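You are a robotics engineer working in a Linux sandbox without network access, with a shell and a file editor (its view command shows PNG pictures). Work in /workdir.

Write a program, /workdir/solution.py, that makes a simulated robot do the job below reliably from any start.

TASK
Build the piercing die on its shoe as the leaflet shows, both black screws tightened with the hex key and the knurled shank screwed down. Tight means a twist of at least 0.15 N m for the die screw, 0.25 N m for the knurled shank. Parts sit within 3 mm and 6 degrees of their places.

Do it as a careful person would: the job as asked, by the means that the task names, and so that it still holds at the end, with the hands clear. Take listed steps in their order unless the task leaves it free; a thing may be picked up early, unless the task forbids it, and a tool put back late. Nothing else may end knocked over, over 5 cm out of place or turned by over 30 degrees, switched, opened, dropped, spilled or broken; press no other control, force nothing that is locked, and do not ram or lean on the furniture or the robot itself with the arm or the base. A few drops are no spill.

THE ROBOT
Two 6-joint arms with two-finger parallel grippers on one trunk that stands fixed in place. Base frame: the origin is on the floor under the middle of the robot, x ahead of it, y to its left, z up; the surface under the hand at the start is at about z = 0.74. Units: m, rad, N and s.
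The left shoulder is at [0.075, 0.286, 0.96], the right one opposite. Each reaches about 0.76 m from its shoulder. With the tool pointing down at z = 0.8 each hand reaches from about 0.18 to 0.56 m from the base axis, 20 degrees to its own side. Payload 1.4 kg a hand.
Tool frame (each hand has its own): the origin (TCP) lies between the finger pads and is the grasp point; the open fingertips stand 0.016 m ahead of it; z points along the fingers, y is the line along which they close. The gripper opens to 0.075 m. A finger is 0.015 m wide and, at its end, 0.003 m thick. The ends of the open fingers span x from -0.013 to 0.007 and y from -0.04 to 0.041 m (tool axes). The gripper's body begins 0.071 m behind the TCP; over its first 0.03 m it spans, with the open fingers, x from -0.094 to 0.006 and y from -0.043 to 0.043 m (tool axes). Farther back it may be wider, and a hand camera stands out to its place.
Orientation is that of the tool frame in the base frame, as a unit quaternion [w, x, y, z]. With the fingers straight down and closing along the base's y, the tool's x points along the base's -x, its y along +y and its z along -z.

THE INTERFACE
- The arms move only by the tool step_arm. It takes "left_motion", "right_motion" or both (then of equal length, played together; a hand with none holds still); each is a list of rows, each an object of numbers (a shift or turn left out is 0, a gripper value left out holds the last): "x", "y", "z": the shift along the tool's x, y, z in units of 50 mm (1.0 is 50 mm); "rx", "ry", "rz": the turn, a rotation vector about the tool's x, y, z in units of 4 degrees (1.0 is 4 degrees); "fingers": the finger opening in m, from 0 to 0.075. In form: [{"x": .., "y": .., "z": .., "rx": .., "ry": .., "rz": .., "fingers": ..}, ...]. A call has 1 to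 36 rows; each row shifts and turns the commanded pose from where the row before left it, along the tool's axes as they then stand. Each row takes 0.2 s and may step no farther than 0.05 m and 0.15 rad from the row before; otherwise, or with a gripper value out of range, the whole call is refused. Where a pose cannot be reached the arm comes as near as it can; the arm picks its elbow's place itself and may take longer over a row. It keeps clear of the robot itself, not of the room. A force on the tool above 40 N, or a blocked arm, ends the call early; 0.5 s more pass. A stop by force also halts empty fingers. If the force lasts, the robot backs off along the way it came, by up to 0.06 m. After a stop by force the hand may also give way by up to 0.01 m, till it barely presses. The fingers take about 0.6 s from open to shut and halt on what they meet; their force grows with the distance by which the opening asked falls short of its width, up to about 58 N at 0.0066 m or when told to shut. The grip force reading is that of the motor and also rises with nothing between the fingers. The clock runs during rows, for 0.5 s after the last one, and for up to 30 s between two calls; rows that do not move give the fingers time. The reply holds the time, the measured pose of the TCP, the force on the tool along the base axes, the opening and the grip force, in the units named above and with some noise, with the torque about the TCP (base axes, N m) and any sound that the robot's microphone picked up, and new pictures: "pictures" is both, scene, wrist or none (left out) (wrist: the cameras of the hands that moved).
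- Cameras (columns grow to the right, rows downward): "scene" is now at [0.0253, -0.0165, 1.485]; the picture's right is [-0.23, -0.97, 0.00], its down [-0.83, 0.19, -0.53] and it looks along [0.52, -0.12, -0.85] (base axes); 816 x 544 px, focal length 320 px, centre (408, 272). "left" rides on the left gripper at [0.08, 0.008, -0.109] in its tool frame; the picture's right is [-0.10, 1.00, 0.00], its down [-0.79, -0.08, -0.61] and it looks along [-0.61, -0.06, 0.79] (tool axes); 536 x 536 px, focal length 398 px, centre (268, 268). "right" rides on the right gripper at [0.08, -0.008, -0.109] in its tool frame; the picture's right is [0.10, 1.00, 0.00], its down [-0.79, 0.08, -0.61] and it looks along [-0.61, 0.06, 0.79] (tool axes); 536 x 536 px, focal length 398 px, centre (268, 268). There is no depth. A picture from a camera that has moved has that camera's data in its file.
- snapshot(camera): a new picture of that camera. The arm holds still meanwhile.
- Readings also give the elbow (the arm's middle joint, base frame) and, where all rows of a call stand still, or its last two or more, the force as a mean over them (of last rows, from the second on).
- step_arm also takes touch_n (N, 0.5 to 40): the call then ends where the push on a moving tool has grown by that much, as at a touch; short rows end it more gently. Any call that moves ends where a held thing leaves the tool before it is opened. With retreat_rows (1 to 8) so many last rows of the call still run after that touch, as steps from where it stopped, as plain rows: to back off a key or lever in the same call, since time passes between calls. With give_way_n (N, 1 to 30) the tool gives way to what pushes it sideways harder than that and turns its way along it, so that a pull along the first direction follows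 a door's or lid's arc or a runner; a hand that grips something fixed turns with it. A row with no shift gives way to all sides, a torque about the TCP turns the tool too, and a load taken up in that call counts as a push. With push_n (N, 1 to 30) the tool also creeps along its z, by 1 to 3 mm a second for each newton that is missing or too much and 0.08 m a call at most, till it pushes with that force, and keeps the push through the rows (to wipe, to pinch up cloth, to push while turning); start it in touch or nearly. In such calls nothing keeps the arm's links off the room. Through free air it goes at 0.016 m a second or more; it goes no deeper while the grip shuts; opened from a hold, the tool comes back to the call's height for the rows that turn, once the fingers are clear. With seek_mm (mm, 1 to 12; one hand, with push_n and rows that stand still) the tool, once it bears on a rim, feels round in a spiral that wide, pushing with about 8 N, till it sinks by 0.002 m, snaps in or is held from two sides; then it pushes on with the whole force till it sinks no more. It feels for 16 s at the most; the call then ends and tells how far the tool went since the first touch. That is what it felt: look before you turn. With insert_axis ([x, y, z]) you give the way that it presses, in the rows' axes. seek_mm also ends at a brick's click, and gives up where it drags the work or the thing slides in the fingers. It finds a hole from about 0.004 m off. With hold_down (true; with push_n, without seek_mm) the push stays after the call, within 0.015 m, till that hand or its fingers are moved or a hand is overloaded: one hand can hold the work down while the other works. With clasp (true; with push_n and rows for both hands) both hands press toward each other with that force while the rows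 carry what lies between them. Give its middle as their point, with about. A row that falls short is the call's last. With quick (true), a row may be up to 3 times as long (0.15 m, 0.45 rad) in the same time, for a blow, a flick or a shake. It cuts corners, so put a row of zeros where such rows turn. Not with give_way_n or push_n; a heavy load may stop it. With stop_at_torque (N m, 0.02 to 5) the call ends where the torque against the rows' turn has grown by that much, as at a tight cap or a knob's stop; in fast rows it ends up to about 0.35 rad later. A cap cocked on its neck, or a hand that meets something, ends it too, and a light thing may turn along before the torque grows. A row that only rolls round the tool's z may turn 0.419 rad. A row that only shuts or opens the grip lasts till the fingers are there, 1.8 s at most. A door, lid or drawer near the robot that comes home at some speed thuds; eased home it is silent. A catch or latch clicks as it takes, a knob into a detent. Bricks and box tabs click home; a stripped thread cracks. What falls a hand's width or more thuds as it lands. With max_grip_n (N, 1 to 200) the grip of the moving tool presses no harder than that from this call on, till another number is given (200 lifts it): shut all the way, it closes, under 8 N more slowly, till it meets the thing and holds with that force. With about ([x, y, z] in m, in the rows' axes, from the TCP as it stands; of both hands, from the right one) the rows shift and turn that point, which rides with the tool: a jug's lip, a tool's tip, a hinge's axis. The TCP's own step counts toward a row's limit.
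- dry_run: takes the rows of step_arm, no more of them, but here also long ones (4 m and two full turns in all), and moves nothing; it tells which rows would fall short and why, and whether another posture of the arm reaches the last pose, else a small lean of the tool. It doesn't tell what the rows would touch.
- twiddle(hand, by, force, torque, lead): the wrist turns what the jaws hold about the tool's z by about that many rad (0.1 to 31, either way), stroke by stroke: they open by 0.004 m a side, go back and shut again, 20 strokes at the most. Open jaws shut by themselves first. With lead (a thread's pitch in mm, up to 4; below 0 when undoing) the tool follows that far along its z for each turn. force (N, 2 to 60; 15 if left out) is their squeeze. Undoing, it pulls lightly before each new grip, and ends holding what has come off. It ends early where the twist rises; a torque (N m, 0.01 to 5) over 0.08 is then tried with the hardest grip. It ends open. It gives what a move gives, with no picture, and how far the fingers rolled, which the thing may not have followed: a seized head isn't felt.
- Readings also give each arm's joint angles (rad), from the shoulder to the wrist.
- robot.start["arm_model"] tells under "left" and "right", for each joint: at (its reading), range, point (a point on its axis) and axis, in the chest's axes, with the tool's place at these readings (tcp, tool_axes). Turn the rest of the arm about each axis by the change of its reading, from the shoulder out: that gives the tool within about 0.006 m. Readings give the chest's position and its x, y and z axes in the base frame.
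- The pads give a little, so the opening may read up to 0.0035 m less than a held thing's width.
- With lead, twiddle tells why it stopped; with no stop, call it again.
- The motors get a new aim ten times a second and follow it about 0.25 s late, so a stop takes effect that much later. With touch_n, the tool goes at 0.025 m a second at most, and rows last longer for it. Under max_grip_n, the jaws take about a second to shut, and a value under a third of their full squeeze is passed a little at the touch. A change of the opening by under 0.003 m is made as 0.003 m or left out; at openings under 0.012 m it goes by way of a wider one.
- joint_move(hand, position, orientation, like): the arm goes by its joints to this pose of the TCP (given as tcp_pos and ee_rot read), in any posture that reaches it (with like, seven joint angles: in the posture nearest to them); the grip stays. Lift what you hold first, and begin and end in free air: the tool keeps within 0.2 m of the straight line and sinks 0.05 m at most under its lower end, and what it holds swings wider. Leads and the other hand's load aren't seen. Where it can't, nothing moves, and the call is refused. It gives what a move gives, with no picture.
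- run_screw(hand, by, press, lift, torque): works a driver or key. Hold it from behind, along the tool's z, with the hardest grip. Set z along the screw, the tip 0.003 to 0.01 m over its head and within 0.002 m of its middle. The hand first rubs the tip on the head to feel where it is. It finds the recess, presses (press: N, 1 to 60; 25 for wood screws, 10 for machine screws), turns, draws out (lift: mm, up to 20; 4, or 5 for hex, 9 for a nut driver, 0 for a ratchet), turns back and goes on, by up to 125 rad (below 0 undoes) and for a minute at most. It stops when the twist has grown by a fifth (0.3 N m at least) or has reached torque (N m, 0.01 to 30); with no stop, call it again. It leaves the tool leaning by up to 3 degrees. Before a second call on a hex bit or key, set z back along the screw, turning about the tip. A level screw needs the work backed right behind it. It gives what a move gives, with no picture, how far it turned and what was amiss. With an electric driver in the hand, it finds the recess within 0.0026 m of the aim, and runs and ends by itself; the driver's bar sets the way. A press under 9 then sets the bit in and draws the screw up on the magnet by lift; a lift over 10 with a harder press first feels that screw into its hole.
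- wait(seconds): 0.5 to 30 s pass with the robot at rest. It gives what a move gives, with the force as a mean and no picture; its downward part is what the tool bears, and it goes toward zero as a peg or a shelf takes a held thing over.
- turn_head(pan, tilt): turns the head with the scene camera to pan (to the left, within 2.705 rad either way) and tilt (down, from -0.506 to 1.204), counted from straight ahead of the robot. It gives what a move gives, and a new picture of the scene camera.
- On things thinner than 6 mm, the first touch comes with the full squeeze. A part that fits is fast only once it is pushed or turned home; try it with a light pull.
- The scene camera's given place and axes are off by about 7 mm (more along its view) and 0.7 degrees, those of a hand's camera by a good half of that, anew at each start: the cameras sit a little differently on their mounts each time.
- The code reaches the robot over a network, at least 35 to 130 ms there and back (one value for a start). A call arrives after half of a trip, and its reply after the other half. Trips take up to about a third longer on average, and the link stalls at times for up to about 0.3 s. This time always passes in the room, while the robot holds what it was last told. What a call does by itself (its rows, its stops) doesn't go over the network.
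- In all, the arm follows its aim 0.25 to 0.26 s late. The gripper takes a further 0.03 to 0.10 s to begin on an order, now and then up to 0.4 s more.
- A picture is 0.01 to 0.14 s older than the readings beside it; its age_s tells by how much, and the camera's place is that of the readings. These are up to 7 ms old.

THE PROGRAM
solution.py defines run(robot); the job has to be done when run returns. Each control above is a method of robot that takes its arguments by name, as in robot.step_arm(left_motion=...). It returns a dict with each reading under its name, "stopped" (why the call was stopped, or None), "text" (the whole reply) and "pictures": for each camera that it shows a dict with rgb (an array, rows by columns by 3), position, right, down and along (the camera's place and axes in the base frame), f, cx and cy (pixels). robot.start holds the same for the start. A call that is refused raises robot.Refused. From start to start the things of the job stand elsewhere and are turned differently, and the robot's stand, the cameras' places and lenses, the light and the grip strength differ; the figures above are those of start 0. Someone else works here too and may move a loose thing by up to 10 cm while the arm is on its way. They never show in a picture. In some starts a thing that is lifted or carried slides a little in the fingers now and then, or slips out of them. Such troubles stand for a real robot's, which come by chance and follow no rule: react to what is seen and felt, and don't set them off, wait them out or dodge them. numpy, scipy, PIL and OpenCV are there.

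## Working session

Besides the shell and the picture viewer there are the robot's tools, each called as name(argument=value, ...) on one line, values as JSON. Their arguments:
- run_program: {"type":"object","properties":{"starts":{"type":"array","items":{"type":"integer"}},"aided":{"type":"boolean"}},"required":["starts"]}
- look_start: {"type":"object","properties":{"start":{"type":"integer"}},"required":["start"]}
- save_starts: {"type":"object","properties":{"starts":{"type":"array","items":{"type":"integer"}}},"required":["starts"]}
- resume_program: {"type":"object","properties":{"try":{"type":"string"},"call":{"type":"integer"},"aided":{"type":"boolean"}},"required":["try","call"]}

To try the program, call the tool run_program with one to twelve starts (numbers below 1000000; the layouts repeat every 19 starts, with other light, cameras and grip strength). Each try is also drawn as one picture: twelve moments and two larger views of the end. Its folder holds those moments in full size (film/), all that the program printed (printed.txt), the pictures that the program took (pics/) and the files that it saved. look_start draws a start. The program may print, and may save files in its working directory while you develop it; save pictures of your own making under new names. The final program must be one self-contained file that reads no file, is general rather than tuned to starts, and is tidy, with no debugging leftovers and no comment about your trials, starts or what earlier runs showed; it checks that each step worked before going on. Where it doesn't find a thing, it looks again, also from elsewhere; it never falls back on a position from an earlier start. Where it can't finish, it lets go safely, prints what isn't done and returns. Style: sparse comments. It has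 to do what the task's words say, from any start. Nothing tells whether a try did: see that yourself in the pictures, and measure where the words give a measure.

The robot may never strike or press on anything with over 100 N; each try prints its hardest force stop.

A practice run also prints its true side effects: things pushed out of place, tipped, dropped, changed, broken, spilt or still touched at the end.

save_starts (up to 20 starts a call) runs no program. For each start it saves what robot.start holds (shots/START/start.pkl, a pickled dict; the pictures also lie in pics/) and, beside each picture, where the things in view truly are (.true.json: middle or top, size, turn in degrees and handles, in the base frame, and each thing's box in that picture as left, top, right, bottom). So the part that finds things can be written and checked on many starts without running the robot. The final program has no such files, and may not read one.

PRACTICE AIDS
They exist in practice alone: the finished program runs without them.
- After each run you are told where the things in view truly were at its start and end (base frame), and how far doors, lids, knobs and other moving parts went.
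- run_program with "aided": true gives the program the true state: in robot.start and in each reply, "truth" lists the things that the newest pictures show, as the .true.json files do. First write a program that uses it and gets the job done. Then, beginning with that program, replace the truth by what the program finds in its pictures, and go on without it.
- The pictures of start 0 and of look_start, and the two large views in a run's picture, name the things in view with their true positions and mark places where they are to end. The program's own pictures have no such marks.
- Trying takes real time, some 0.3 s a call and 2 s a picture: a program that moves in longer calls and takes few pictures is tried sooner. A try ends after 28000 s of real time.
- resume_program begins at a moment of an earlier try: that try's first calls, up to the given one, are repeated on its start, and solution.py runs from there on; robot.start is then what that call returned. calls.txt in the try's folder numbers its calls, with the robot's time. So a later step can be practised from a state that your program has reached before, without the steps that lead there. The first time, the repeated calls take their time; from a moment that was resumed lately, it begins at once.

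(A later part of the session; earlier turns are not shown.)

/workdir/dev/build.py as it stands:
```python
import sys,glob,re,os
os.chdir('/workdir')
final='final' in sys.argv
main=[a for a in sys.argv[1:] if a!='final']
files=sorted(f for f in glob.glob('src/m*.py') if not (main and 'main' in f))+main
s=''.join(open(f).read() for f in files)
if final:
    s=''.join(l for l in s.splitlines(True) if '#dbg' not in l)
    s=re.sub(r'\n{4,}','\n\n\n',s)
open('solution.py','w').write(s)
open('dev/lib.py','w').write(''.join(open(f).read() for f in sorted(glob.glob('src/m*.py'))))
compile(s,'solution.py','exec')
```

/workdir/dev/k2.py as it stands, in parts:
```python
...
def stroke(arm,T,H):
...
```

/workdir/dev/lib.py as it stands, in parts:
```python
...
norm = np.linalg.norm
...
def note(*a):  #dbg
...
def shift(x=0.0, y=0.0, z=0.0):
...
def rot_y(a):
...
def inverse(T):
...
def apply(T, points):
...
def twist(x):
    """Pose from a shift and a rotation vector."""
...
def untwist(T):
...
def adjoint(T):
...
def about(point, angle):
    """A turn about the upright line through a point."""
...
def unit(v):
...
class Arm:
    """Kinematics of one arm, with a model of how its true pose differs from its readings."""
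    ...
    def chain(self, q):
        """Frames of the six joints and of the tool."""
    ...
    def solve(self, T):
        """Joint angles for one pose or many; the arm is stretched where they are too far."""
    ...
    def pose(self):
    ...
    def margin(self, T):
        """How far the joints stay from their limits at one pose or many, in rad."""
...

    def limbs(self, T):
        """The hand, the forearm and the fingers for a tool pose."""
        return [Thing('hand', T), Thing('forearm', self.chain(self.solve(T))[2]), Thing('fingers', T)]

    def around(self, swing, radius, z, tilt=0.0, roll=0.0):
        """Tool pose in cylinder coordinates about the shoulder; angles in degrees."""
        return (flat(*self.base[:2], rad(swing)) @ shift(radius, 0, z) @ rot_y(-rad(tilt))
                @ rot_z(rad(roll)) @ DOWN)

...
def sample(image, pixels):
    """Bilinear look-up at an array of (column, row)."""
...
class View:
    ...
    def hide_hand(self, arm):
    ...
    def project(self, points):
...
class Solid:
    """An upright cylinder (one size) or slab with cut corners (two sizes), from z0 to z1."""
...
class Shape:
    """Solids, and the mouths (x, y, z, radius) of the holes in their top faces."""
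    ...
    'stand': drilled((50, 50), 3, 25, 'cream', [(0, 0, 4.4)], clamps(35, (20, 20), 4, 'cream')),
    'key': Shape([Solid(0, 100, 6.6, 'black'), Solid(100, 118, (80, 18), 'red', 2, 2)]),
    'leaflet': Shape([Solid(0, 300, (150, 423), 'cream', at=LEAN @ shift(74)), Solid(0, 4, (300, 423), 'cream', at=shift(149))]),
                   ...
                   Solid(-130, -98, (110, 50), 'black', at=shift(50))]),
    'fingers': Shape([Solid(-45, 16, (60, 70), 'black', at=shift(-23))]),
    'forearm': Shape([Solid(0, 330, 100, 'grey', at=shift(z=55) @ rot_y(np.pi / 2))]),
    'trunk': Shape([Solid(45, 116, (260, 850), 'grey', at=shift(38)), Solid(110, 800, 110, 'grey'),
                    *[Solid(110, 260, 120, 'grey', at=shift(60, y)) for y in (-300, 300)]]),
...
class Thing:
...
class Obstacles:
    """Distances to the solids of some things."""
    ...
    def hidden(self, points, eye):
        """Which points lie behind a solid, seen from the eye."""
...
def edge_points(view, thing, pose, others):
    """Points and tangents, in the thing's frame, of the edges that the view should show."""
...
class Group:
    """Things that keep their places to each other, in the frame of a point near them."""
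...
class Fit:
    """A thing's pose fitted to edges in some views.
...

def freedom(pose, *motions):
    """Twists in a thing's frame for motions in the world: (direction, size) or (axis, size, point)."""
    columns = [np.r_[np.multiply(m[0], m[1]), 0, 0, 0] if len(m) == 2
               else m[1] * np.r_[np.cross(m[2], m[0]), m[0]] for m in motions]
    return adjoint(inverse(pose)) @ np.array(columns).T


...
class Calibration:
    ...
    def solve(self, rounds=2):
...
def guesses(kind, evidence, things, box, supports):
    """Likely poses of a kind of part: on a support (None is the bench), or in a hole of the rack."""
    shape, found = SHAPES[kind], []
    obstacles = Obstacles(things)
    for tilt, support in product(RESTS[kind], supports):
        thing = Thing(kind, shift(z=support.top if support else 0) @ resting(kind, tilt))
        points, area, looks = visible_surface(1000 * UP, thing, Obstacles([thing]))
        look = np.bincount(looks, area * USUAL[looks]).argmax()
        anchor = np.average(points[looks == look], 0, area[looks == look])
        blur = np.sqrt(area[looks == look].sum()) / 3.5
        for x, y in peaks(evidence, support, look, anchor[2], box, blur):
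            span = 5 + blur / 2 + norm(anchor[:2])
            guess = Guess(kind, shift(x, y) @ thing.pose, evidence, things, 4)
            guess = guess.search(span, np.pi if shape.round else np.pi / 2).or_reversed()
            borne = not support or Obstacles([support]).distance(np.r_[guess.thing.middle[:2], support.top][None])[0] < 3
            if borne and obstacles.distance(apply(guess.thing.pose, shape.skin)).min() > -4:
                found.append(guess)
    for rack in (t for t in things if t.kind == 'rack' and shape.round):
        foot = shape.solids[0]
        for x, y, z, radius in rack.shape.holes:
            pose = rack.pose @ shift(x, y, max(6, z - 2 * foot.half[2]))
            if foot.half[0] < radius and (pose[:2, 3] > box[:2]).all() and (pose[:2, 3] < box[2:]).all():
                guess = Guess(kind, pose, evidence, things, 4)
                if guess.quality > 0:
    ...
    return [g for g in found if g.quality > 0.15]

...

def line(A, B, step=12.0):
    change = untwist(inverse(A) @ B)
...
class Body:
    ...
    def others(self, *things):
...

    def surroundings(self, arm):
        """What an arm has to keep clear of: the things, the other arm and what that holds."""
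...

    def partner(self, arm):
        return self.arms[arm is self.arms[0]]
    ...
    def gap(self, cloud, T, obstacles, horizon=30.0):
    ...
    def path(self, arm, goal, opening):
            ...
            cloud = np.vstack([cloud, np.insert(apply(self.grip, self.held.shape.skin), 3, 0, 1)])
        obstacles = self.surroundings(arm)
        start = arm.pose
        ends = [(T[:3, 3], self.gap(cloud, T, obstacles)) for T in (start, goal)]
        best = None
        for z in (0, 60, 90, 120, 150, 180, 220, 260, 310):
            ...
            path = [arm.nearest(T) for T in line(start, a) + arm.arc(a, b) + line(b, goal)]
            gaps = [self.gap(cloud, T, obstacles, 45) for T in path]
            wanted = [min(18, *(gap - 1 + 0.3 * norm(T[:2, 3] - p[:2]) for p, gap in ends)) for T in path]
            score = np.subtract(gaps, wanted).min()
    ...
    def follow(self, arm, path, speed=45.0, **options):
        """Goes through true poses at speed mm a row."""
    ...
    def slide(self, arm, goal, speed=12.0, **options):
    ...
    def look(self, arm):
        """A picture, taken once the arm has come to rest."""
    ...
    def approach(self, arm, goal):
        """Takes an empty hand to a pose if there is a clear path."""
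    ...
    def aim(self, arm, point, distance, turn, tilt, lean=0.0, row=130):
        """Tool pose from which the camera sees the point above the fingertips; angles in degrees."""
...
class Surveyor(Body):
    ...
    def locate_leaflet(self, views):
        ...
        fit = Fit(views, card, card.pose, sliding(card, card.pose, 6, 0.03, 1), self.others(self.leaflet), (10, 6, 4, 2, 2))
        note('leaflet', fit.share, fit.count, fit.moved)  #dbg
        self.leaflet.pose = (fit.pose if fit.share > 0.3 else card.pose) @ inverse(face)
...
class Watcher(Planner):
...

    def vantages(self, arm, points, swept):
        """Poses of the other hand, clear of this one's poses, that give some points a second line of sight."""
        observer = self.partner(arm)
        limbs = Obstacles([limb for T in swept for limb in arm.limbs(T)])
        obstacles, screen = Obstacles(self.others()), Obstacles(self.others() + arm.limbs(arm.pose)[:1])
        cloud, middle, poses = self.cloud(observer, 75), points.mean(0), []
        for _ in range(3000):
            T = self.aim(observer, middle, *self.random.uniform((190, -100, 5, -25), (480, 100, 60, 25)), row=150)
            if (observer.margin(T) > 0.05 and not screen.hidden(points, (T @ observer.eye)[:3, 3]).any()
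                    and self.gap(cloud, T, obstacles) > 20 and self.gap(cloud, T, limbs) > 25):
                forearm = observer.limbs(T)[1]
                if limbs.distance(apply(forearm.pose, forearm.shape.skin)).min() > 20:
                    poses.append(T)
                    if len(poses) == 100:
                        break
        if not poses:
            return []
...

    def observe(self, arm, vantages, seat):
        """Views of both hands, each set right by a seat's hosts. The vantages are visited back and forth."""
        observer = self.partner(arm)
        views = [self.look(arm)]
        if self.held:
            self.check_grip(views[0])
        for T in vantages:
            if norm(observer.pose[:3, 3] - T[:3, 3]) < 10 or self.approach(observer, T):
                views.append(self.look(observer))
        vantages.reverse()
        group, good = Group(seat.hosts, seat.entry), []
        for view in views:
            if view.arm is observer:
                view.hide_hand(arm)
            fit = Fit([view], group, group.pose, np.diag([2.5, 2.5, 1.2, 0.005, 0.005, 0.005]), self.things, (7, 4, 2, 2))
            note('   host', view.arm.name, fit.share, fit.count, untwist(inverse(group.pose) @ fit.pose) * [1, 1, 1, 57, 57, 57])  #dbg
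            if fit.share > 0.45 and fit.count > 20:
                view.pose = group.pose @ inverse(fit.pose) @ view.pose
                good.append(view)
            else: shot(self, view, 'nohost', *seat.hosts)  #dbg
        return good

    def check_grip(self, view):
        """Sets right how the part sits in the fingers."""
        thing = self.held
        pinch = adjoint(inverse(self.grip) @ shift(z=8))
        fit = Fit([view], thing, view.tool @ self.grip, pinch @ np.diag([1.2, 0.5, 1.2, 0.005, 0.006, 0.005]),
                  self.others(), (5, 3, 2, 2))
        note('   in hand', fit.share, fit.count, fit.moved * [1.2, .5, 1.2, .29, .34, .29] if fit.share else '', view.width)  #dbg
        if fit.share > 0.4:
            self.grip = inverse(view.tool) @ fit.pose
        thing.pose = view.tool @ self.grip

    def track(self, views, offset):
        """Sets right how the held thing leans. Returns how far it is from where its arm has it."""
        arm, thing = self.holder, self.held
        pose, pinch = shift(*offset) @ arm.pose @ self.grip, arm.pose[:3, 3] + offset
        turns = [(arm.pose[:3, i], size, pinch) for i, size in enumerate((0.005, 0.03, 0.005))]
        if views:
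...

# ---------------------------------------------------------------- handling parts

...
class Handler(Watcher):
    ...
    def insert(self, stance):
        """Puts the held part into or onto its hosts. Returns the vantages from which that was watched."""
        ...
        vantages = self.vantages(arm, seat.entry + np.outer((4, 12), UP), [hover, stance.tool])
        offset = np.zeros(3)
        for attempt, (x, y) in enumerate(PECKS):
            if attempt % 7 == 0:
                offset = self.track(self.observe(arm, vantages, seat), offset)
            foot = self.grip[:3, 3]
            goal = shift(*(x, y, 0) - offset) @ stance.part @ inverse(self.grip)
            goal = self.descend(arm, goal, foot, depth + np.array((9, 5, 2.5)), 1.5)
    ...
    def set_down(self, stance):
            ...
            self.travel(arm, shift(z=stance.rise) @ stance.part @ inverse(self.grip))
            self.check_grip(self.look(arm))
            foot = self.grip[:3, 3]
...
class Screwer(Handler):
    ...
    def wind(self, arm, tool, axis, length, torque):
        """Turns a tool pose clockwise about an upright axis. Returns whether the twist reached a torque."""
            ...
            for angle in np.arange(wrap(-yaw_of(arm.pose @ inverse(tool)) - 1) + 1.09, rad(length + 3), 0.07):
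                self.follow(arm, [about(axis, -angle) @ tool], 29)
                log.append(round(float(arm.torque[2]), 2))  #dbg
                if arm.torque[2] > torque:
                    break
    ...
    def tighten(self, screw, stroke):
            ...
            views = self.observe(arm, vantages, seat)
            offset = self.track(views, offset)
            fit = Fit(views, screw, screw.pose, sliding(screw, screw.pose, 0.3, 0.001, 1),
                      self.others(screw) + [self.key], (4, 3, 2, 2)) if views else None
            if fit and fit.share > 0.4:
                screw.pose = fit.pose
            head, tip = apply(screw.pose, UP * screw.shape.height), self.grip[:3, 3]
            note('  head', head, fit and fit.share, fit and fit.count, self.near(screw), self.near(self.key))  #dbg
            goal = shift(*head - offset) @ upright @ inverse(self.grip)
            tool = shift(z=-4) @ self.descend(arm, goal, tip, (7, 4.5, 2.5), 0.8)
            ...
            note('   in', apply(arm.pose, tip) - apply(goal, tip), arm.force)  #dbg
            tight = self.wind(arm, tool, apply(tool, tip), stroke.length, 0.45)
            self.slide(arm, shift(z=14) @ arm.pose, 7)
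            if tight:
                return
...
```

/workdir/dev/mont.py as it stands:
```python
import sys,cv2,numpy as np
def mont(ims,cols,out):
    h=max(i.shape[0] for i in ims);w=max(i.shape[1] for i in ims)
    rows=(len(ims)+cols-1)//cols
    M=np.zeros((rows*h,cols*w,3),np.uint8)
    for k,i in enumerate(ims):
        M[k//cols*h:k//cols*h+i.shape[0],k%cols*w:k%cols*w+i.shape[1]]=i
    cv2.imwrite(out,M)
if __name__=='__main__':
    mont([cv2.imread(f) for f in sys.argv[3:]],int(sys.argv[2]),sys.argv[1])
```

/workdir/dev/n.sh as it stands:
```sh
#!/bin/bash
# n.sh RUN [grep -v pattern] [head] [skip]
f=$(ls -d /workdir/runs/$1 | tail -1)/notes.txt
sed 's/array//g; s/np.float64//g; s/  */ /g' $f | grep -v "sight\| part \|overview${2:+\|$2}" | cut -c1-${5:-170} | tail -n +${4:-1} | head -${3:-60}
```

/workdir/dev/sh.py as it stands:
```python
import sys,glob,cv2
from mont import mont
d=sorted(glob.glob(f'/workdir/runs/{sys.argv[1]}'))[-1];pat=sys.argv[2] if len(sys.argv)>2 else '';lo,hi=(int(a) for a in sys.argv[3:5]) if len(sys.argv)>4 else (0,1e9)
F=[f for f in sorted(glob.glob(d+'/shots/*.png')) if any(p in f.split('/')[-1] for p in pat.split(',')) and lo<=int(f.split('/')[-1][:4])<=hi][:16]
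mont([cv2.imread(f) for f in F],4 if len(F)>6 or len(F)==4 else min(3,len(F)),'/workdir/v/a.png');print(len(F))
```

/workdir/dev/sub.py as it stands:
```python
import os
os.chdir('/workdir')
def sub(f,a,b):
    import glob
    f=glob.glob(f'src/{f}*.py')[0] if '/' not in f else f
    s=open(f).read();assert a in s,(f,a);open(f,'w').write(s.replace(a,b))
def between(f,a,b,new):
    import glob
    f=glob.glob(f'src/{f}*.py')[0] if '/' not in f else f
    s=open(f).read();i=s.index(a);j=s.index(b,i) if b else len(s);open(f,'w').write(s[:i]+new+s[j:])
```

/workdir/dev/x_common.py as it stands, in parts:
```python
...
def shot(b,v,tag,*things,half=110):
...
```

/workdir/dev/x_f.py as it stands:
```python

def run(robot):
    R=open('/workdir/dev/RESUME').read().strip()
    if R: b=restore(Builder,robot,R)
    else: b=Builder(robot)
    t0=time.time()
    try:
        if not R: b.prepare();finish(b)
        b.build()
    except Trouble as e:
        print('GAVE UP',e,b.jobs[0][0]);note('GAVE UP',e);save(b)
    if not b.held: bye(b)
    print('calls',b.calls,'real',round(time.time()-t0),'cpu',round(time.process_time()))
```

```bash
cd /workdir && export OMP_NUM_THREADS=1 OPENBLAS_NUM_THREADS=1
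PYTHONPATH=dev python - <<'E'
from sub import *
between('m1_','    def limbs(self, T):','    def around(', '''    def skeleton(self, T):
        """Spheres (x, y, z, radius) that cover the arm at a tool pose."""
        F = self.chain(self.solve(T))
        knots = np.vstack([F[1:3, :3, 3], apply(F[2], (60, 0, 60)), F[3:5, :3, 3],
                           apply(F[6], [(88, 0, -114), (-44, 0, -70), (-5, 0, 0)])])
        columns = (*knots.T, (76, 82, 72, 68, 62, 20, 58, 38))
        return np.transpose([np.interp(np.arange(0, 7.1, 0.2), range(8), column) for column in columns])

''')
sub('m3_','''    'fingers': Shape([Solid(-45, 16, (60, 70), 'black', at=shift(-23))]),
    'forearm': Shape([Solid(0, 330, 100, 'grey', at=shift(z=55) @ rot_y(np.pi / 2))]),
''','')
sub('m3_',"Shape([Solid(0, 100, 6.6, 'black'), Solid(100, 118, (80, 18), 'red', 2, 2)])","Shape([Solid(0, 100, 6.2, 'black'), Solid(100, 118, (80, 18), 'red', 3, 2.5)])")
sub('m5_','''def line(A, B''','''def apart(a, b):
    """The gap between two sets of spheres."""
    return (norm(a[:, None, :3] - b[:, :3], axis=2) - a[:, None, 3] - b[:, 3]).min()


def line(A, B''')
between('m5_','    def surroundings(self, arm):','    def partner(','')
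sub('m5_','''        obstacles = self.surroundings(arm)
        start = arm.pose
        ends = [(T[:3, 3], self.gap(cloud, T, obstacles)) for T in (start, goal)]
''','''        other, start = self.partner(arm), arm.pose
        load = [Thing(self.held.kind, other.pose @ self.grip)] if self.holder is other else []
        obstacles, neighbour = Obstacles(self.others() + load), other.skeleton(other.pose)

        def room(T):
            return min(self.gap(cloud, T, obstacles, 45), apart(arm.skeleton(T), neighbour) + 10)

        ends = [(T[:3, 3], room(T)) for T in (start, goal)]
''')
sub('m5_','''            gaps = [self.gap(cloud, T, obstacles, 45) for T in path]
''','''            gaps = [room(T) for T in path]
''')
sub('m4_','''def freedom(pose''','''def wide_fit(views, thing, pose, freedom, others, random):
    """The best fit from the given pose and from the most promising poses farther off."""
    draws = random.normal(size=(3000, freedom.shape[1])) * random.uniform(0.5, 2.5, (3000, 1))
    moves, score = draws @ freedom.T, np.zeros(len(draws))
    for view in views:
        points, tangents = (a[::2] for a in edge_points(view, thing, pose, others))
        along = unit(view.project(apply(pose, points + 0.1 * tangents)) - view.project(apply(pose, points)))
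        pixels = view.project(apply(pose, points + moves[:, None, :3] + np.cross(moves[:, None, 3:], points)))
        image, across = cv2.GaussianBlur(view.image, (0, 0), 1), 1.5 * along[:, ::-1] * (1, -1)
        score += np.minimum(norm(sample(image, pixels + across) - sample(image, pixels - across), axis=2), 30).sum(1)
    starts = [pose] + [pose @ twist(moves[i]) for i in np.argsort(-score)[:3]]
    fits = [Fit(views, thing, T, freedom, others, (5, 3, 2, 2)) for T in starts]
    note('    wide', [(round(float(f.share), 2), f.count) for f in fits])  #dbg
    return max(fits, key=lambda fit: fit.share * fit.count ** 0.5 * (1.08 if fit is fits[0] else 1))


def freedom(pose''')
between('m8_','    def vantages(self','        if not poses:','''    def vantages(self, arm, points, swept):
        """Poses of the other hand, clear of this one's poses, that give some points a second line of sight."""
        observer = self.partner(arm)
        neighbour = np.vstack([arm.skeleton(T) for T in swept])
        obstacles, screen = Obstacles(self.others()), Obstacles([*self.others(), Thing('hand', arm.pose)])
        everything = Obstacles([*self.others(), *(Thing(self.held.kind, T @ self.grip) for T in swept if self.held)])
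        cloud, middle, poses = self.cloud(observer, 75), points.mean(0), []
        for _ in range(3000):
            T = self.aim(observer, middle, *self.random.uniform((190, -100, 5, -25), (480, 100, 60, 25)), row=150)
            if (observer.margin(T) > 0.05 and not screen.hidden(points, (T @ observer.eye)[:3, 3]).any()
                    and self.gap(cloud, T, everything) > 20 and apart(observer.skeleton(T), neighbour) > 12):
                poses.append(T)
                if len(poses) == 100:
                    break
''')
between('m8_','    def observe(self','# ---------------------------------------------------------------- handling parts','''    def observe(self, arm, vantages, seat):
        """Views of both hands, set right by a seat's hosts. The vantages are visited back and forth."""
        observer = self.partner(arm)
        views = [self.look(arm)]
        for T in vantages:
            if norm(observer.pose[:3, 3] - T[:3, 3]) < 10 or self.approach(observer, T):
                views.append(self.look(observer))
                views[-1].hide_hand(arm)
        vantages.reverse()
        if self.held:
            self.held.pose = arm.pose @ self.grip
        group, good, rest = Group(seat.hosts, seat.entry), [], []
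        for view in views:
            fit = Fit([view], group, group.pose, np.diag([2.5, 2.5, 1.2, 0.005, 0.005, 0.005]), self.things, (7, 4, 2, 2))
            note('   host', view.arm.name, fit.share, fit.count, untwist(inverse(group.pose) @ fit.pose) * [1, 1, 1, 57, 57, 57])  #dbg
            if fit.share > 0.45 and fit.count > 20:
                view.pose = group.pose @ inverse(fit.pose) @ view.pose
                good.append(view)
            else:
                rest.insert(0, view)
                if fit.count > 20: shot(self, view, 'nohost', *seat.hosts)  #dbg
        return good + rest[:max(2 - len(good), 0)]

    def track(self, views):
        """Sets right where the held thing is, as seen from the hand."""
        arm, thing = self.holder, self.held
        play = adjoint(inverse(self.grip) @ shift(z=8)) @ np.diag([2, 2, 2, 0.008, 0.03, 0.008])
        if len(views) == 1:
            play = play * (1, 0.3, 0.6, 1, 0.3, 1)
        fit = wide_fit(views, thing, arm.pose @ self.grip, play, self.others(), self.random)
        note('   track', len(views), fit.share, fit.count, fit.pose[:3, 3] - (arm.pose @ self.grip)[:3, 3], np.degrees(untwist(inverse(arm.pose) @ fit.pose @ inverse(self.grip))[3:]))  #dbg
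        if fit.share > 0.4:
            self.grip = inverse(arm.pose) @ fit.pose
        thing.pose = arm.pose @ self.grip
        for view in views: shot(self, view, 'track', thing)  #dbg


''')
sub('m8_','''        offset = np.zeros(3)
        for attempt''','''        for attempt''')
sub('m8_','''                offset = self.track(self.observe(arm, vantages, seat), offset)''','''                self.track(self.observe(arm, vantages, seat))''')
sub('m8_','shift(*(x, y, 0) - offset)','shift(x, y)')
sub('m8_','self.check_grip(self.look(arm))','self.track([self.look(arm)])')
sub('m8b_','''        offset = np.zeros(3)
''','''        tight = False
''')
sub('m8b_','offset = self.track(views, offset)','self.track(views)')
sub('m8b_','shift(*head - offset)','shift(*head)')
sub('m8b_','''                      self.others(screw) + [self.key], (4, 3, 2, 2)) if views else None
            if fit and fit.share > 0.4:''','''                      self.others(screw) + [self.key], (4, 3, 2, 2))
            if fit.share > 0.4:''')
sub('m8b_','fit and fit.share, fit and fit.count','fit.share, fit.count')
sub('m8b_','''            tight = self.wind(arm, tool, apply(tool, tip), stroke.length, 0.45)
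            self.slide(arm, shift(z=14) @ arm.pose, 7)
            if tight:''','''            was_tight, tight = tight, self.wind(arm, tool, apply(tool, tip), stroke.length, 0.45)
            self.slide(arm, shift(z=14) @ arm.pose, 7)
            if tight and (was_tight or head[2] < 50.2):''')
sub('m8b_','''                self.follow(arm, [about(axis, -angle) @ tool], 29)
                log.append(round(float(arm.torque[2]), 2))  #dbg
                if arm.torque[2] > torque:''','''                stopped = self.follow(arm, [about(axis, -angle) @ tool], 29)
                log.append(round(float(arm.torque[2]), 2))  #dbg
                if stopped or arm.torque[2] > torque:''')
E
grep -n "limbs\|surroundings\|check_grip\|offset\b" src/*.py | grep -v "m4"; python dev/build.py dev/x_common.py dev/x_f.py; ls runs/041_start1/shots | head -50 | tr '\n' ' '; ls runs/041_start1/shots/*track.pkl | wc -l
```

```text
0404_039_spot.pkl 0404_039_spot.png 0420_040_track.pkl 0420_040_track.png 0420_041_track.pkl 0420_041_track.png 0420_042_track.pkl 0420_042_track.png 0447_043_track.pkl 0447_043_track.png 0447_044_track.pkl 0447_044_track.png 0447_045_track.pkl 0447_045_track.png 0469_046_track.pkl 0469_046_track.png 0469_047_track.pkl 0469_047_track.png 0469_048_track.pkl 0469_048_track.png 0500_049_track.pkl 0500_049_track.png 0500_050_track.pkl 0500_050_track.png 0500_051_track.pkl 0500_051_track.png 0518_052_track.pkl 0518_052_track.png 0518_053_track.pkl 0518_053_track.png 0518_054_track.pkl 0518_054_track.png 0545_055_track.pkl 0545_055_track.png 0545_056_track.pkl 0545_056_track.png 0545_057_track.pkl 0545_057_track.png 0563_058_track.pkl 0563_058_track.png 0563_059_track.pkl 0563_059_track.png 0563_060_track.pkl 0563_060_track.png 0595_061_track.pkl 0595_061_track.png 0595_062_track.pkl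 0595_062_track.png 0595_063_track.pkl 0595_063_track.png 119
```

resume_program(try="040_start1", call=398, aided=true)

```text
start 1: the program ran to its end; ended at 2536 s after 1797 calls; force stops 0; side effects: none; picture: runs/043_start1/film.png
truly, at the start (base frame, m): guide pillar middle [0.493, 0.22, 0.801], turned -90.0 degrees; dowel pin middle [0.571, 0.049, 0.757], turned -74.0 degrees; die button middle [0.655, 0.178, 0.752], turned 39.0 degrees; die spring middle [0.592, -0.161, 0.765], turned 62.0 degrees; punch middle [0.355, -0.022, 0.764], turned 161.0 degrees; guide pillar middle [0.493, 0.17, 0.801], turned -90.0 degrees; dowel pin middle [0.605, 0.137, 0.757], turned 37.0 degrees; die button middle [0.375, 0.023, 0.752], turned -173.0 degrees; die spring middle [0.535, -0.288, 0.765], turned 70.0 degrees; guide bush middle [0.48, -0.378, 0.753], turned -77.0 degrees; punch middle [0.273, -0.118, 0.764], turned -120.0 degrees; die block middle [0.356, -0.33, 0.748], turned 153.0 degrees; punch plate middle [0.361, -0.175, 0.749], turned 80.0 degrees; die screw middle [0.599, -0.094, 0.745], turned 7.0 degrees; die screw middle [0.57, 0.097, 0.745], turned -115.0 degrees; knurled shank middle [0.651, 0.09, 0.759], turned 116.0 degrees
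truly, at the end (base frame, m): guide pillar middle [0.458, -0.052, 0.8], turned -90.0 degrees; die spring middle [0.458, -0.052, 0.79], turned 74.0 degrees; guide bush middle [0.351, -0.593, 0.753], turned 157.0 degrees; punch middle [0.355, -0.022, 0.764], turned 161.0 degrees; guide pillar middle [0.458, -0.168, 0.8], turned -165.0 degrees; dowel pin middle [0.476, -0.087, 0.762], turned -23.0 degrees; guide bush middle [0.458, -0.169, 0.829], turned -154.0 degrees; punch middle [0.273, -0.118, 0.764], turned -120.0 degrees; die block middle [0.458, -0.11, 0.773], turned -90.0 degrees; punch plate middle [0.458, -0.111, 0.824], turned 90.0 degrees; die screw middle [0.476, -0.133, 0.774], turned -92.0 degrees
GAVE UP the bush could not be fitted fit a bush
calls 2194 real 1128 cpu 71
```

```bash
cd /workdir; dev/n.sh '043*' 'host\|miss\|wide\|settle' 75 1 150
```

```text
== state 398 tighten the screws with the key
key plan 11.59 right tilt 32.0 6 [126, 126]
 spot key q 2.33 0.57 share 0.86 132 [ 1. -3. 0.] [-0.53 -0.51 -0.85 -0.92]
 grip 17.2 18 [-0.3 -0.66 0.56 -0.37 0.22 -0.3 ]
== state 410 
 vantages 100 [(1, 305, 98, 15), (1, 426, 175, 15)]
 track 3 0.83 241 [ 0.9 -4.21 0.9 ] [ 0.73 -0.04 -0.27]
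 head [ 467.18 -137.38 53.73] 0.68 88 (([ 8.82, 4.38, -0.23]), -72.0, 0) 
 in [ 0.01 0.56 -2.73] [-4.6 -1.3 0.3]
 wound 125.09 Tz 0.05 [] F [-4.7 -4.3 -2.2] off [ 0.86 -1.67 -1.27]
 track 3 0.74 244 [-1.06 1.64 -0.14] [-0.18 -0.13 -0.11]
 head [ 467.17 -137.46 53.51] 0.76 71 (([ 8.83, 4.46, -0.01]), 177.0, 0) 
 in [-0.25 -0.21 -1.97] [ 1.1 -1.4 7.6]
 wound 125.08 Tz 0.06 [] F [-3.5 -4.6 -3.3] off [ 2.45 0.7 -0.85]
 track 3 0.78 243 [-0.19 -0.98 0.7 ] [-0.24 0.22 -0.08]
 head [ 467.09 -137.44 53.07] 0.75 76 (([8.91, 4.44, 0.43]), 56.0, 0) 
 in [ 0.33 -0.02 -1.27] [-0.3 -0.6 4.3]
 wound 125.22 Tz 0.08 [] F [-4.1 -4.3 -3.4] off [ 1.54 -0.82 -1.23]
 track 3 0.82 242 [-0.27 0.41 -0.37] [-0.07 -0.4 0.04]
 head [ 467.11 -137.4 52.65] 0.76 68 (([ 8.89, 4.4 , -0.15]), -64.0, 0) 
 in [-0.44 0.88 -2.42] [0.1 0.9 1. ]
 wound 125.34 Tz 0.07 [] F [-3.9 -4.5 -4. ] off [ 1.79 0.48 -0.55]
 track 3 0.86 240 [-0.57 -0.37 -0.23] [-0.13 0.39 0.03]
 head [ 467.11 -137.28 52.31] 0.76 72 (([8.89, 4.28, 0.19]), 176.0, 0) 
 in [-0.37 0.84 -3.16] [-0.2 0.5 0.2]
 wound 125.44 Tz 0.06 [] F [-4.2 -4.4 -2.4] off [ 2.89 0.04 -0.58]
 track 3 0.77 244 [ 0.07 -0.6 0.03] [-0.08 0.02 -0.12]
 head [ 467.1 -137.31 51.79] 0.82 65 (([ 8.9 , 4.31, -0.29]), 56.0, 0) 
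 in [ 0.59 -0.05 -1.73] [2.1 0.1 7.7]
 wound 125.07 Tz 0.05 [] F [-1.7 -1.2 2.9] off [ 4.4 -0.79 3.1 ]
 track 3 0.87 243 [ 0.03 0.02 -0.03] [-0.09 0.11 -0.08]
 head [ 467.08 -137.24 51.61] 0.79 67 (([ 8.92, 4.24, -0.11]), -42.0, 0) 
 in [ 1.37 0.53 -1.55] [ 1.6 -0.2 5.7]
 wound 125.26 Tz 0.04 [] F [-3.8 -2.5 -1. ] off [3.98 1.21 1.9 ]
 track 3 0.77 244 [-0.04 -0.22 0.01] [ 0.08 -0.08 0.04]
 head [ 467.13 -137.31 51.23] 0.8 61 (([8.87, 4.31, 0.27]), -68.0, 0) 
 in [-0.37 0.94 -2.84] [-2.4 0.2 0.4]
 wound 125.01 Tz 0.05 [] F [-4.1 -3.5 -1.1] off [ 1.52 -0.84 -0.08]
 track 3 0.8 245 [-0.45 -0.39 -0.03] [-0.25 0.15 0.15]
 head [ 467.14 -137.22 51. ] 0.74 66 (([8.86, 4.22, 0.5 ]), 176.0, 0) 
 in [-0.82 0.63 -2.47] [1.7 0.8 0.5]
 wound 125.4 Tz 0.05 [] F [-4.7 -3.2 -4.9] off [ 1.17 0.68 -1.15]
 track 3 0.82 246 [ 0.08 -0.24 -0.61] [ 0.01 0.1 -0.06]
 head [ 467.17 -137.25 50.32] 0.87 61 (([8.83, 4.25, 0.18]), 56.0, 0) 
 in [ 0.11 0.83 -1.97] [-0.3 0.1 1.6]
 wound 125.28 Tz 0.03 [] F [-1.1 -1.8 -3.3] off [1.71 0.48 0. ]
 track 3 0.84 243 [ 0.01 -0.37 0.72] [-0.05 -0.01 -0.03]
 head [ 467.19 -137.17 50.12] 0.76 66 (([8.81, 4.17, 0.38]), -64.0, 0) 
 in [ 0.85 0.75 -1.22] [ 1.5 -0.6 6.9]
 wound 125.16 Tz 0.06 [] F [-0.4 -0.7 2.2] off [ 5.37 -0.36 3.22]
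 track 3 0.83 244 [ 0.1 -0.03 -0.46] [0.24 0.05 0.15]
 head [ 467.1 -137.33 49.9 ] 0.87 62 (([ 8.9 , 4.33, -0.4 ]), -134.0, 0) 
 in [ 0.09 1.19 -2.51] [2.6 0.5 5.6]
 wound 125.25 Tz 0.05 [] F [-3.5 -3.7 -4.6] off [2.51 0.17 0.1 ]
 track 3 0.87 241 [-0.08 -0.65 0.15] [-0.22 0.13 -0.05]
 head [ 467.14 -137.35 49.61] 0.77 62 (([ 8.86, 4.35, -0.11]), 116.0, 0) 
 in [-0.41 0.47 -3.68] [-0.3 0.4 0.8]
 wound 125.2 Tz 0.12 [] F [ 0.5 -1.5 -3.1] off [ 2.04 0.16 -0.09]
 track 3 0.79 246 [ 0.05 0.04 -0.1 ] [0.19 0.26 0.05]
 head [ 467.14 -137.43 49.29] 0.73 62 (([8.86, 4.43, 0.21]), -4.0, 0) 
 in [ 0.24 0.96 -1.69] [4.1 0.1 7.4]
 STOP right stopped in row 21 (right hand): the torque grew by the amount asked; the commanded pose is now the measured one [] [2.6 1.4 2. ] 17.2
 wound 95.12 Tz 0.49 [0.49] F [-2.5 -4.2 -2.6] off [ 1.72 -0.84 0.02]
== state 647 
 vantages 100 [(1, 391, 153, 15), (1, 254, 91, 14)]
 tight path -2.15 left [223.68 17.5 177.39] [437.41 12.53 138.81] 15.85
 track 2 0.91 150 [-0.07 -1.13 -0.46] [-0.18 -0.1 0.07]
 head [431.37 -91.14 53.93] 0.62 61 (([ 8.63, 4.14, -0.43]), 164.0, 0) 
 in [ 0.43 0.53 -1.63] [-0.2 -1.6 6.7]
 wound 125.9 Tz 0.07 [] F [-4. -4. -1.3] off [-0.36 -0.35 -0.81]
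 tight path -5.06 left [437.37 12.4 136.99] [225.49 21.48 176.85] 12.94
 track 2 0.87 149 [-0.28 0.09 -0.43] [ 0.04 0.15 -0.02]
 head [431.36 -91.07 53.58] 0.69 61 (([ 8.64, 4.07, -0.08]), 61.0, 0) (([8.22, 3.28, 1.48]), 89.0, 1)
 in [ 0.29 1.12 -2.43] [-0.2 -0.4 1.2]
 wound 125.87 Tz 0.05 [] F [-2.9 -5.7 -3.3] off [ 0.19 -0.4 -1.57]
```

View /workdir/runs/043_start1/film.png

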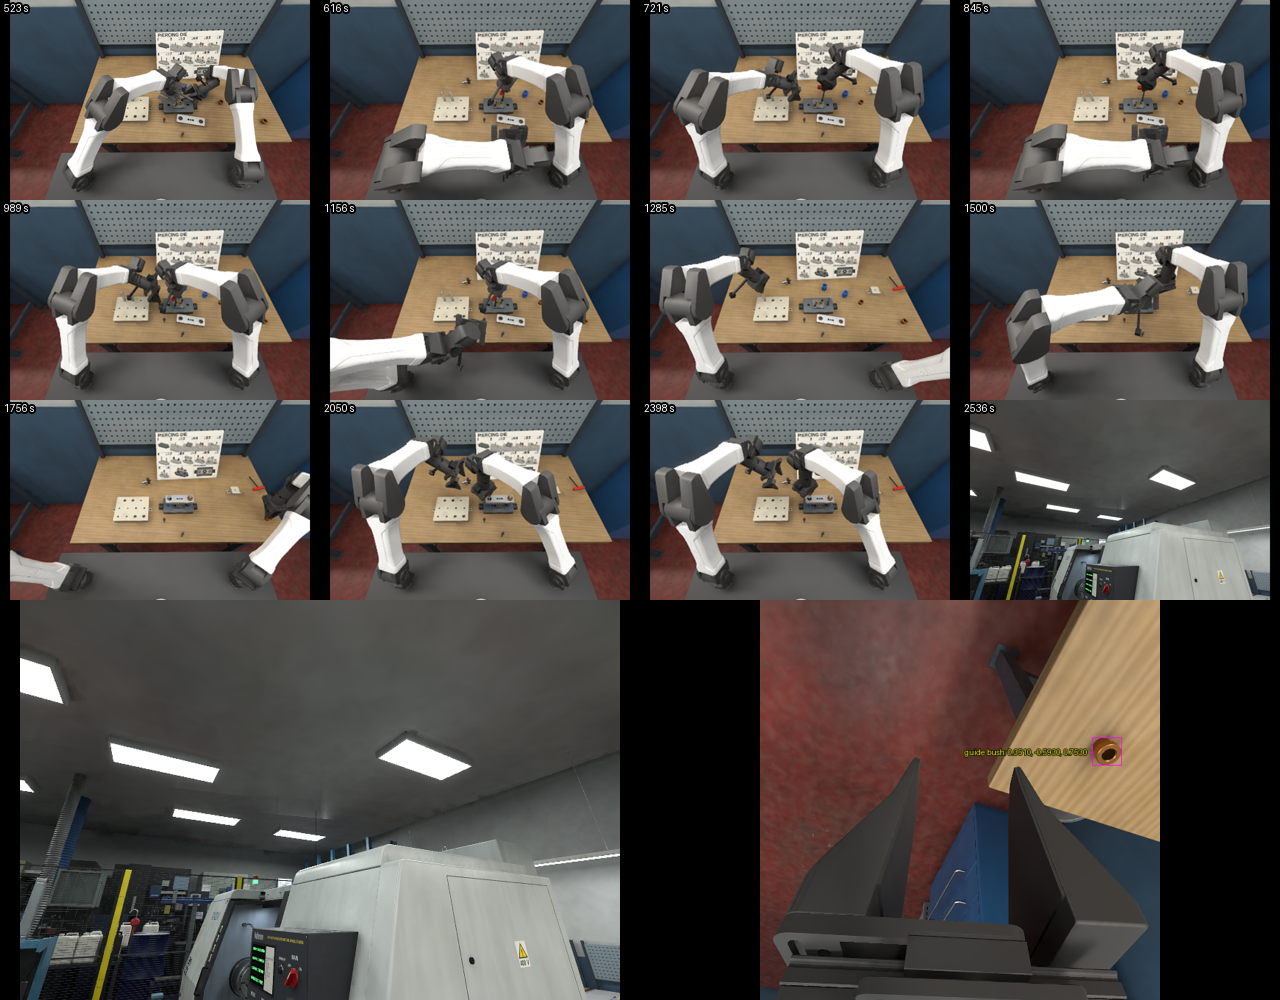

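```bash
cd /workdir && grep -n "== state" runs/043_start1/notes.txt | tr '\n' ';'; echo; awk '/== state 647/{f=1} f' runs/043_start1/notes.txt | sed 's/array//g; s/np.float64//g; s/  */ /g' | grep -n "STOP" | head -3;  awk '/== state 647/{f=1} f' runs/043_start1/notes.txt | sed 's/array//g; s/np.float64//g; s/  */ /g' | awk '/== state/{c++} c>=2' | grep -v "wide\|miss\|settle" | cut -c1-170 | head -90
```

```text
1:== state 398 tighten the screws with the key;6:== state 410 ;142:== state 647 ;292:== state 887 ;305:== state 915 fit a pillar;320:== state 945 fit a pillar;335:== state 975 fit a spring;350:== state 1022 fit a spring;365:== state 1068 fit a plate;380:== state 1102 fit a bush;396:== state 1136 fit a bush;1032:== state 2192 ;
149: STOP right stopped in row 21 (right hand): the torque grew by the amount asked; the commanded pose is now the measured one [] [2. 2.7 2.1] 17.2
300: STOP right None [('right hand out of reach, approached as far as the arm can', 'row 1 (row 1: the arm would meet the other arm; short by 0.004 m and 0.0 rad)')] [1.6 0.9 0.5] 27.8
304: STOP right None [('right hand out of reach, approached as far as the arm can', 'row 1 (row 1: the arm would meet the other arm; short by 0.005 m and 0.0 rad)')] [1.5 1.2 1.3] 27.8
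== state 887 
 vantages 26 [(1, 445, 98, 11), (1, 411, 133, 12)]
 host right 0.58 43 [ 0.04 1.16 -0.15 0.02 0.01 0.01]
 host left 0.67 61 [-0.92 1.69 -0.72 -0.09 0. 0.02]
 host left 0.83 65 [ 0.76 2.98 -0.3 -0.11 -0.14 0.01]
 track 3 0.79 209 [ 0.45 -3.21 -0.23] [-0.07 0.22 -0.09]
 down 13.97 8.39 [-3.03 2.24] F [ 4.4 0.7 11.4]
 host right 0.88 16 [ 3.31 -0.19 0.33 -0.01 0.02 0.04]
 host left 0.78 60 [ 0.05 2.48 -0.36 -0.14 -0.16 0. ]
 host left 0.66 56 [-1.81 1.12 -0.3 -0.11 -0.01 0.01]
 inspect key 0.06 187 [-0.01 0.16 18.72] -0.0 [0.05, 0.04, 0.05, 0.04, 0.04, 0.06] (([ 80.86, -151.01, -53.19]), 105.0, 90)
== state 915 fit a pillar
pillar plan left 1.06 1.11 tilt 40 [-5.92 0. 84.39] drop 0 [486.46 166.08 61. ] to [ 449.04 -172.25 5.5 ]
 spot pillar q 2.16 0.85 share 0.88 111 [4. 3. 0.] [-1.49 -0.77 -0.02 -0.17]
 grip 15.2 16.0 [ 0.49 -0.29 0.66 -0.63 0.05 -0.27]
 vantages 100 [(0, 206, 133, 44), (1, 242, -132, 15)]
 host left 0.78 80 [-0.3 0.34 -0.02 0.06 0.27 -0.01]
 host right 0.86 93 [ 0.34 -0.73 1.65 -0.03 -0.2 0.03]
 track 2 0.75 155 [-2.03 0.68 1.49] [ 0.03 0.14 -0.06]
 down -4.01 -1 [-4.57 5.36] F [-0.1 0. 0.9]
 host left 0.85 71 [-0.12 0.4 0.69 0.11 0.19 0.03]
 host right 0.95 85 [-0.01 -0.44 1.68 -0. -0.12 0.02]
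 inspect pillar 0.77 201 [0.12 0.25 8.31] 0.02 [0.77, 0.74, 0.77, 0.77, 0.77, 0.74] (([ 8.96, 4.25, -0.5 ]), -165.0, 0)
== state 945 fit a pillar
pillar plan left 0.64 0.64 tilt 24 [-3.96 0. 76.52] drop 0 [487.71 215.08 61. ] to [449.56 -56.25 5.5 ]
 spot pillar q 1.24 0.75 share 0.83 103 [-3. 0. 0.] [ 0.82 -0.57 0.12 -0.05]
 grip 15.2 16.0 [ 0.09 -0.04 -0.73 -0.32 0.6 -0.54]
 vantages 100 [(0, 222, 133, 54), (1, 277, -138, 17)]
 host left 0.76 251 [-0.29 1.22 0.32 0.06 0.05 0.15]
 host right 0.75 217 [-0.01 1.17 1.78 0.08 -0.23 -0.02]
 track 2 0.87 119 [-0.52 -0.65 2.1 ] [-0.12 0.31 0.05]
 down -2.31 -1 [-4.94 2.62] F [-4.9 4.5 1.4]
 host left 0.79 245 [-0.71 0.28 1.17 -0.03 -0.02 0.08]
 host right 0.76 212 [-0.36 1.21 1.68 0.02 -0.15 0.08]
 inspect pillar 0.83 167 [ 0.28 -0.21 -1.39] -0.01 [0.83, 0.74, 0.76, 0.74, 0.72, 0.7] (([ 8.44, 4.25, -0.5 ]), -90.0, 0)
== state 975 fit a spring
spring plan right 0.43 0.48 tilt 8 [-3.39 0. 42.55] drop 0 [ 524.85 -292.98 25. ] to [ 449.04 -172.25 25. ]
 spot spring q 1.82 1.0 share 0.61 108 [0. 1.5 0. ] [-0.23 0.17 -1.64 -0.39]
 grip 30.8 32.0 [-0.75 -0.47 -0.22 -0.41 -0.15 0.16]
 vantages 100 [(0, 165, -159, 56), (1, 290, 116, 20)]
 host right 0.78 58 [ 0.01 0.38 -0. -0.01 0. 0. ]
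 host left 0.65 72 [-1.29 -1.05 -0.24 -0.06 0.08 0. ]
 track 2 0.61 109 [ 0.2 -0.16 -0.12] [ 0.41 -0.2 -0.07]
 down 1.18 -1 [-1.34 0.23] F [1.9 0.5 4.3]
 host right 0.71 56 [-0.48 -0.04 -0.43 0.08 -0.01 0. ]
 host left 0.76 42 [-1.41 -0.1 -0.98 0.02 -0.05 0. ]
 inspect spring 0.62 140 [ 0.32 0.29 -0.03] 0.1 [0.62, 0.6, 0.39, 0.41, 0.41, 0.46] (([8.96, 4.25, 0. ]), 86.0, 0)
== state 1022 fit a spring
spring plan right 0.64 0.65 tilt 24 [-3.25 0. 39.31] drop 0 [ 583.48 -165.3 25. ] to [449.56 -56.25 25. ]
 spot spring q 1.83 1.0 share 0.6 113 [-1. -2. 0.] [ 0.19 0.14 -0.93 1.42]
 grip 30.4 32.0 [ 0.32 -0.29 1.49 0.19 -0.45 0.45]
 vantages 100 [(0, 157, -144, 41), (1, 255, 103, 13)]
 host right 0.84 67 [ 1.51 0.06 0. -0.04 -0.05 0. ]
 host left 0.7 74 [-0.85 0.09 -0.28 -0.02 0.06 -0. ]
 track 2 0.66 116 [-0.33 1.09 -3.26] [ 0.3 -0.14 0.31]
 down -0.23 -1 [-1.55 -1.6 ] F [-3.2 -2.7 3. ]
 host right 0.82 61 [-0.06 -0.33 -0.6 0.01 -0.04 0. ]
 host left 0.68 50 [-1.4 -0.01 -0.05 0.02 -0.07 -0. ]
 inspect spring 0.72 118 [ 0.43 -0.16 -0.4 ] 0.21 [0.68, 0.72, 0.45, 0.48, 0.46, 0.44] (([8.44, 4.25, 0. ]), 74.0, 0)
== state 1068 fit a plate
plate plan right 0.5 0.5 tilt 8 [-1.11 0. 17.92] drop 0 [ 353.3 -178.05 9. ] to [ 449.3 -114.25 75. ]
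 spot plate q 1.97 0.9 share 0.98 185 [1. 3. 0.] [-0.95 -1.52 1.73 -0.04]
 grip 49.8 50.0 [-0.52 -0.16 -0.61 0.58 -0.26 0.26]
 vantages 100 [(0, 145, -86, 51), (1, 309, 160, 23)]
 host right 1.0 22 [-0.21 0. -0.01 -0.02 0. 0.08]
 host left 0.9 97 [ 0.59 1.43 0.85 -0.07 0.05 0.14]
 track 2 0.71 289 [0.17 1.05 0.28] [ 0.02 -0.3 -0.2 ]
 down -0.74 -1 [-0.51 -1.66] F [3.4 2.7 2.6]
 host right 0.7 145 [ 0.61 0.65 -0.54 -0. 0.07 -0.02]
 host left 0.72 88 [-0.22 1.13 -0.04 -0.1 -0.11 0.02]
 inspect plate 0.86 357 [ 0.21 -1.19 0.77] -0.19 [0.85, 0.86, 0.25, 0.25, 0.35, 0.24] (([8.7 , 3.25, 0. ]), 90.0, 0)
== state 1102 fit a bush
bush plan right 0.4 1.65 tilt 0 [ 1.5 0. 33. ] drop 6 [ 468.87 -381.97 13.5 ] to [ 449.04 -172.25 75. ]
 spot bush q 2.3 1.0 share 0.48 159 [-1. 0. 0.] [-0.06 -0.15 -0.03 0.07]
 grip 28.0 30.0 [ 0.04 -0.45 1.66 -0.55 -0.37 0.34]
 vantages 100 [(0, 155, 115, 62), (1, 286, 158, 23)]
 tight path -6.01 left [124.01 558.96 260.99] [ 339.86 -115.82 214.63] 11.99
 host right 0.82 22 [ 0.99 -0.87 0.12 0.02 -0.02 0. ]
 host left 0.73 33 [-0.34 1.83 -0.46 -0.02 0.04 0. ]
 track 2 0.62 153 [-0.3 -1.08 -2.33] [ 0.29 0.01 -0.03]
 down -0.98 -1 [-0.94 -0.67] F [1.4 0.5 0.8]
 host right 0.51 37 [ 0.84 -1.5 -0.02 0.02 0. -0. ]
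 host left 0.57 28 [-0.86 0.85 -0.57 -0.01 0. -0. ]
 inspect bush 0.64 178 [-0.16 0.3 0.99] 0.06 [0.63, 0.64, 0.34, 0.28, 0.27, 0.23] (([8.96, 3.25, 0.5 ]), -154.0, 0)
== state 1136 fit a bush
bush plan right 0.4 1.77 tilt 0 [ 1.5 0. 33. ] drop 6 [ 337.31 -596. 13.5 ] to [449.56 -56.25 75. ]
 tight path -9.0 left [ 340.63 -115.65 214.04] [129.88 560.8 260. ] 9.0
 spot bush q 2.29 1.0 share 0.56 160 [-1. 0. 0.] [-0.12 -0.12 0.32 -0.21]
 grip 27.8 30.0 [ 0.27 -0.15 0.22 -0.42 -0.23 0.11]
 vantages 100 [(0, 158, -39, 62), (1, 274, 67, 14)]
```

```bash
cd /workdir/dev && python sh.py '043*' '' 887 915; awk '/== state 887/{f=1} f' ../runs/043_start1/notes.txt | head -13 | cut -c1-200; awk '/== state 1136/{f=1} f' ../runs/043_start1/notes.txt | sed 's/array//g; s/np.float64//g; s/  */ /g' | cut -c1-150 | head -50
```

```text
5
== state 887 
  vantages 26 [(1, 445, 98, 11), (1, 411, 133, 12)]
   host right 0.58 43 [ 0.04  1.16 -0.15  0.02  0.01  0.01]
   host left 0.67 61 [-0.92  1.69 -0.72 -0.09  0.    0.02]
   host left 0.83 65 [ 0.76  2.98 -0.3  -0.11 -0.14  0.01]
    wide [(0.79, 209), (0.77, 209), (0.78, 210), (0.78, 209)]
   track 3 0.79 209 [ 0.45 -3.21 -0.23] [-0.07  0.22 -0.09]
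   miss [ 0.99 -0.88 -0.24]
   down 13.97 8.39 [-3.03  2.24] F [ 4.4  0.7 11.4]
   host right 0.88 16 [ 3.31 -0.19  0.33 -0.01  0.02  0.04]
   host left 0.78 60 [ 0.05  2.48 -0.36 -0.14 -0.16  0.  ]
   host left 0.66 56 [-1.81  1.12 -0.3  -0.11 -0.01  0.01]
  inspect key 0.06 187 [-0.01  0.16 18.72] -0.0 [0.05, 0.04, 0.05, 0.04, 0.04, 0.06] (array([  80.86, -151.01,  -53.19]), 105.0, 90)
== state 1136 fit a bush
bush plan right 0.4 1.77 tilt 0 [ 1.5 0. 33. ] drop 6 [ 337.31 -596. 13.5 ] to [449.56 -56.25 75. ]
 tight path -9.0 left [ 340.63 -115.65 214.04] [129.88 560.8 260. ] 9.0
 spot bush q 2.29 1.0 share 0.56 160 [-1. 0. 0.] [-0.12 -0.12 0.32 -0.21]
 miss [ 0.13 -0.21 0.31]
 grip 27.8 30.0 [ 0.27 -0.15 0.22 -0.42 -0.23 0.11]
 vantages 100 [(0, 158, -39, 62), (1, 274, 67, 14)]
 host right 0.7 27 [ 1.22 0.09 0.5 -0.01 -0.02 -0. ]
 host left 0.77 35 [-0.07 0.96 -0.6 0.02 0.01 -0. ]
 wide [(0.7, 151), (0.64, 152), (0.65, 153), (0.66, 152)]
 track 2 0.7 151 [-1.69 0.53 -1.09] [ 0.19 -2.99 -0.05]
 miss [ 0.23 -0.05 0.15]
 down 36.38 31.21 [-0.83 1.27] F [-0.5 0.7 -0.4]
 PECK 0 0 42.38
 miss [ 0.33 -0.62 -2.77]
 down 44.9 38.9 [-1.62 1.75] F [0.6 0.3 0.2]
 PECK -2.0 1.5 50.9
 miss [ 0.64 0.24 -2.09]
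 down 45.45 39.35 [-2.58 1.48] F [-1.6 -1.6 -1.7]
 PECK -2.3 -0.99 51.45
 miss [-0.24 0.31 -1.44]
 down 44.91 39.01 [-1.26 0.72] F [-0.2 -1.6 0. ]
 PECK -0.29 -2.48 50.91
 miss [-0.17 -0.19 -1.6 ]
 down 45.47 39.36 [-1.19 1. ] F [-1. -2.3 0.4]
 PECK 2.0 -1.5 51.47
 miss [ 0.88 0.34 -4.19]
 down 50.79 43.34 [-0.99 0.24] F [-3.2 -3.1 -1.8]
 PECK 2.3 0.99 56.79
 miss [ 0.86 -0.32 -5.03]
 down 53.25 44.71 [-1.21 0.14] F [-2.6 -1.7 -0.3]
 PECK 0.29 2.48 59.25
 host right 0.71 21 [ 0.71 0.86 0.36 -0.02 -0. 0. ]
 host left 0.66 35 [-0.53 0.25 -0.46 0.01 0. -0. ]
 wide [(0.71, 150), (0.72, 151), (0.69, 150), (0.7, 151)]
 track 2 0.71 150 [ 0.14 -0.76 -0.52] [ 0.02 -0.2 -0.02]
 miss [ 0.46 0.1 -4.81]
 down 53.74 44.71 [-1.74 1.75] F [-3.4 -2.9 -1.6]
 PECK 1.42 -4.79 59.74
 miss [-0.26 -0.62 -5.54]
 down 52.41 45.44 [-2.26 0.6 ] F [ 0.3 0.4 -2.3]
 PECK 3.97 -3.05 58.41
 miss [ 0.49 -0.63 -5.3 ]
 down 53.28 45.2 [-1.83 1.16] F [-1.7 -1. -1.7]
 PECK 5.0 -0.13 59.28
 STOP right None [('right hand out of reach, approached as far as the arm can', 'row 1 (row 1: the arm would meet the other arm; short by 0.004 m and 
 miss [ 1.21 0.38 -7.15]
 down 52.95 47.05 [-3.91 -1.44] F [ 1.3 0.6 -0.2]
 PECK 4.12 2.83 58.95
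 STOP right None [('right hand out of reach, approached as far as the arm can', 'row 1 (row 1: the arm would meet the other arm; short by 0.005 m and 
```

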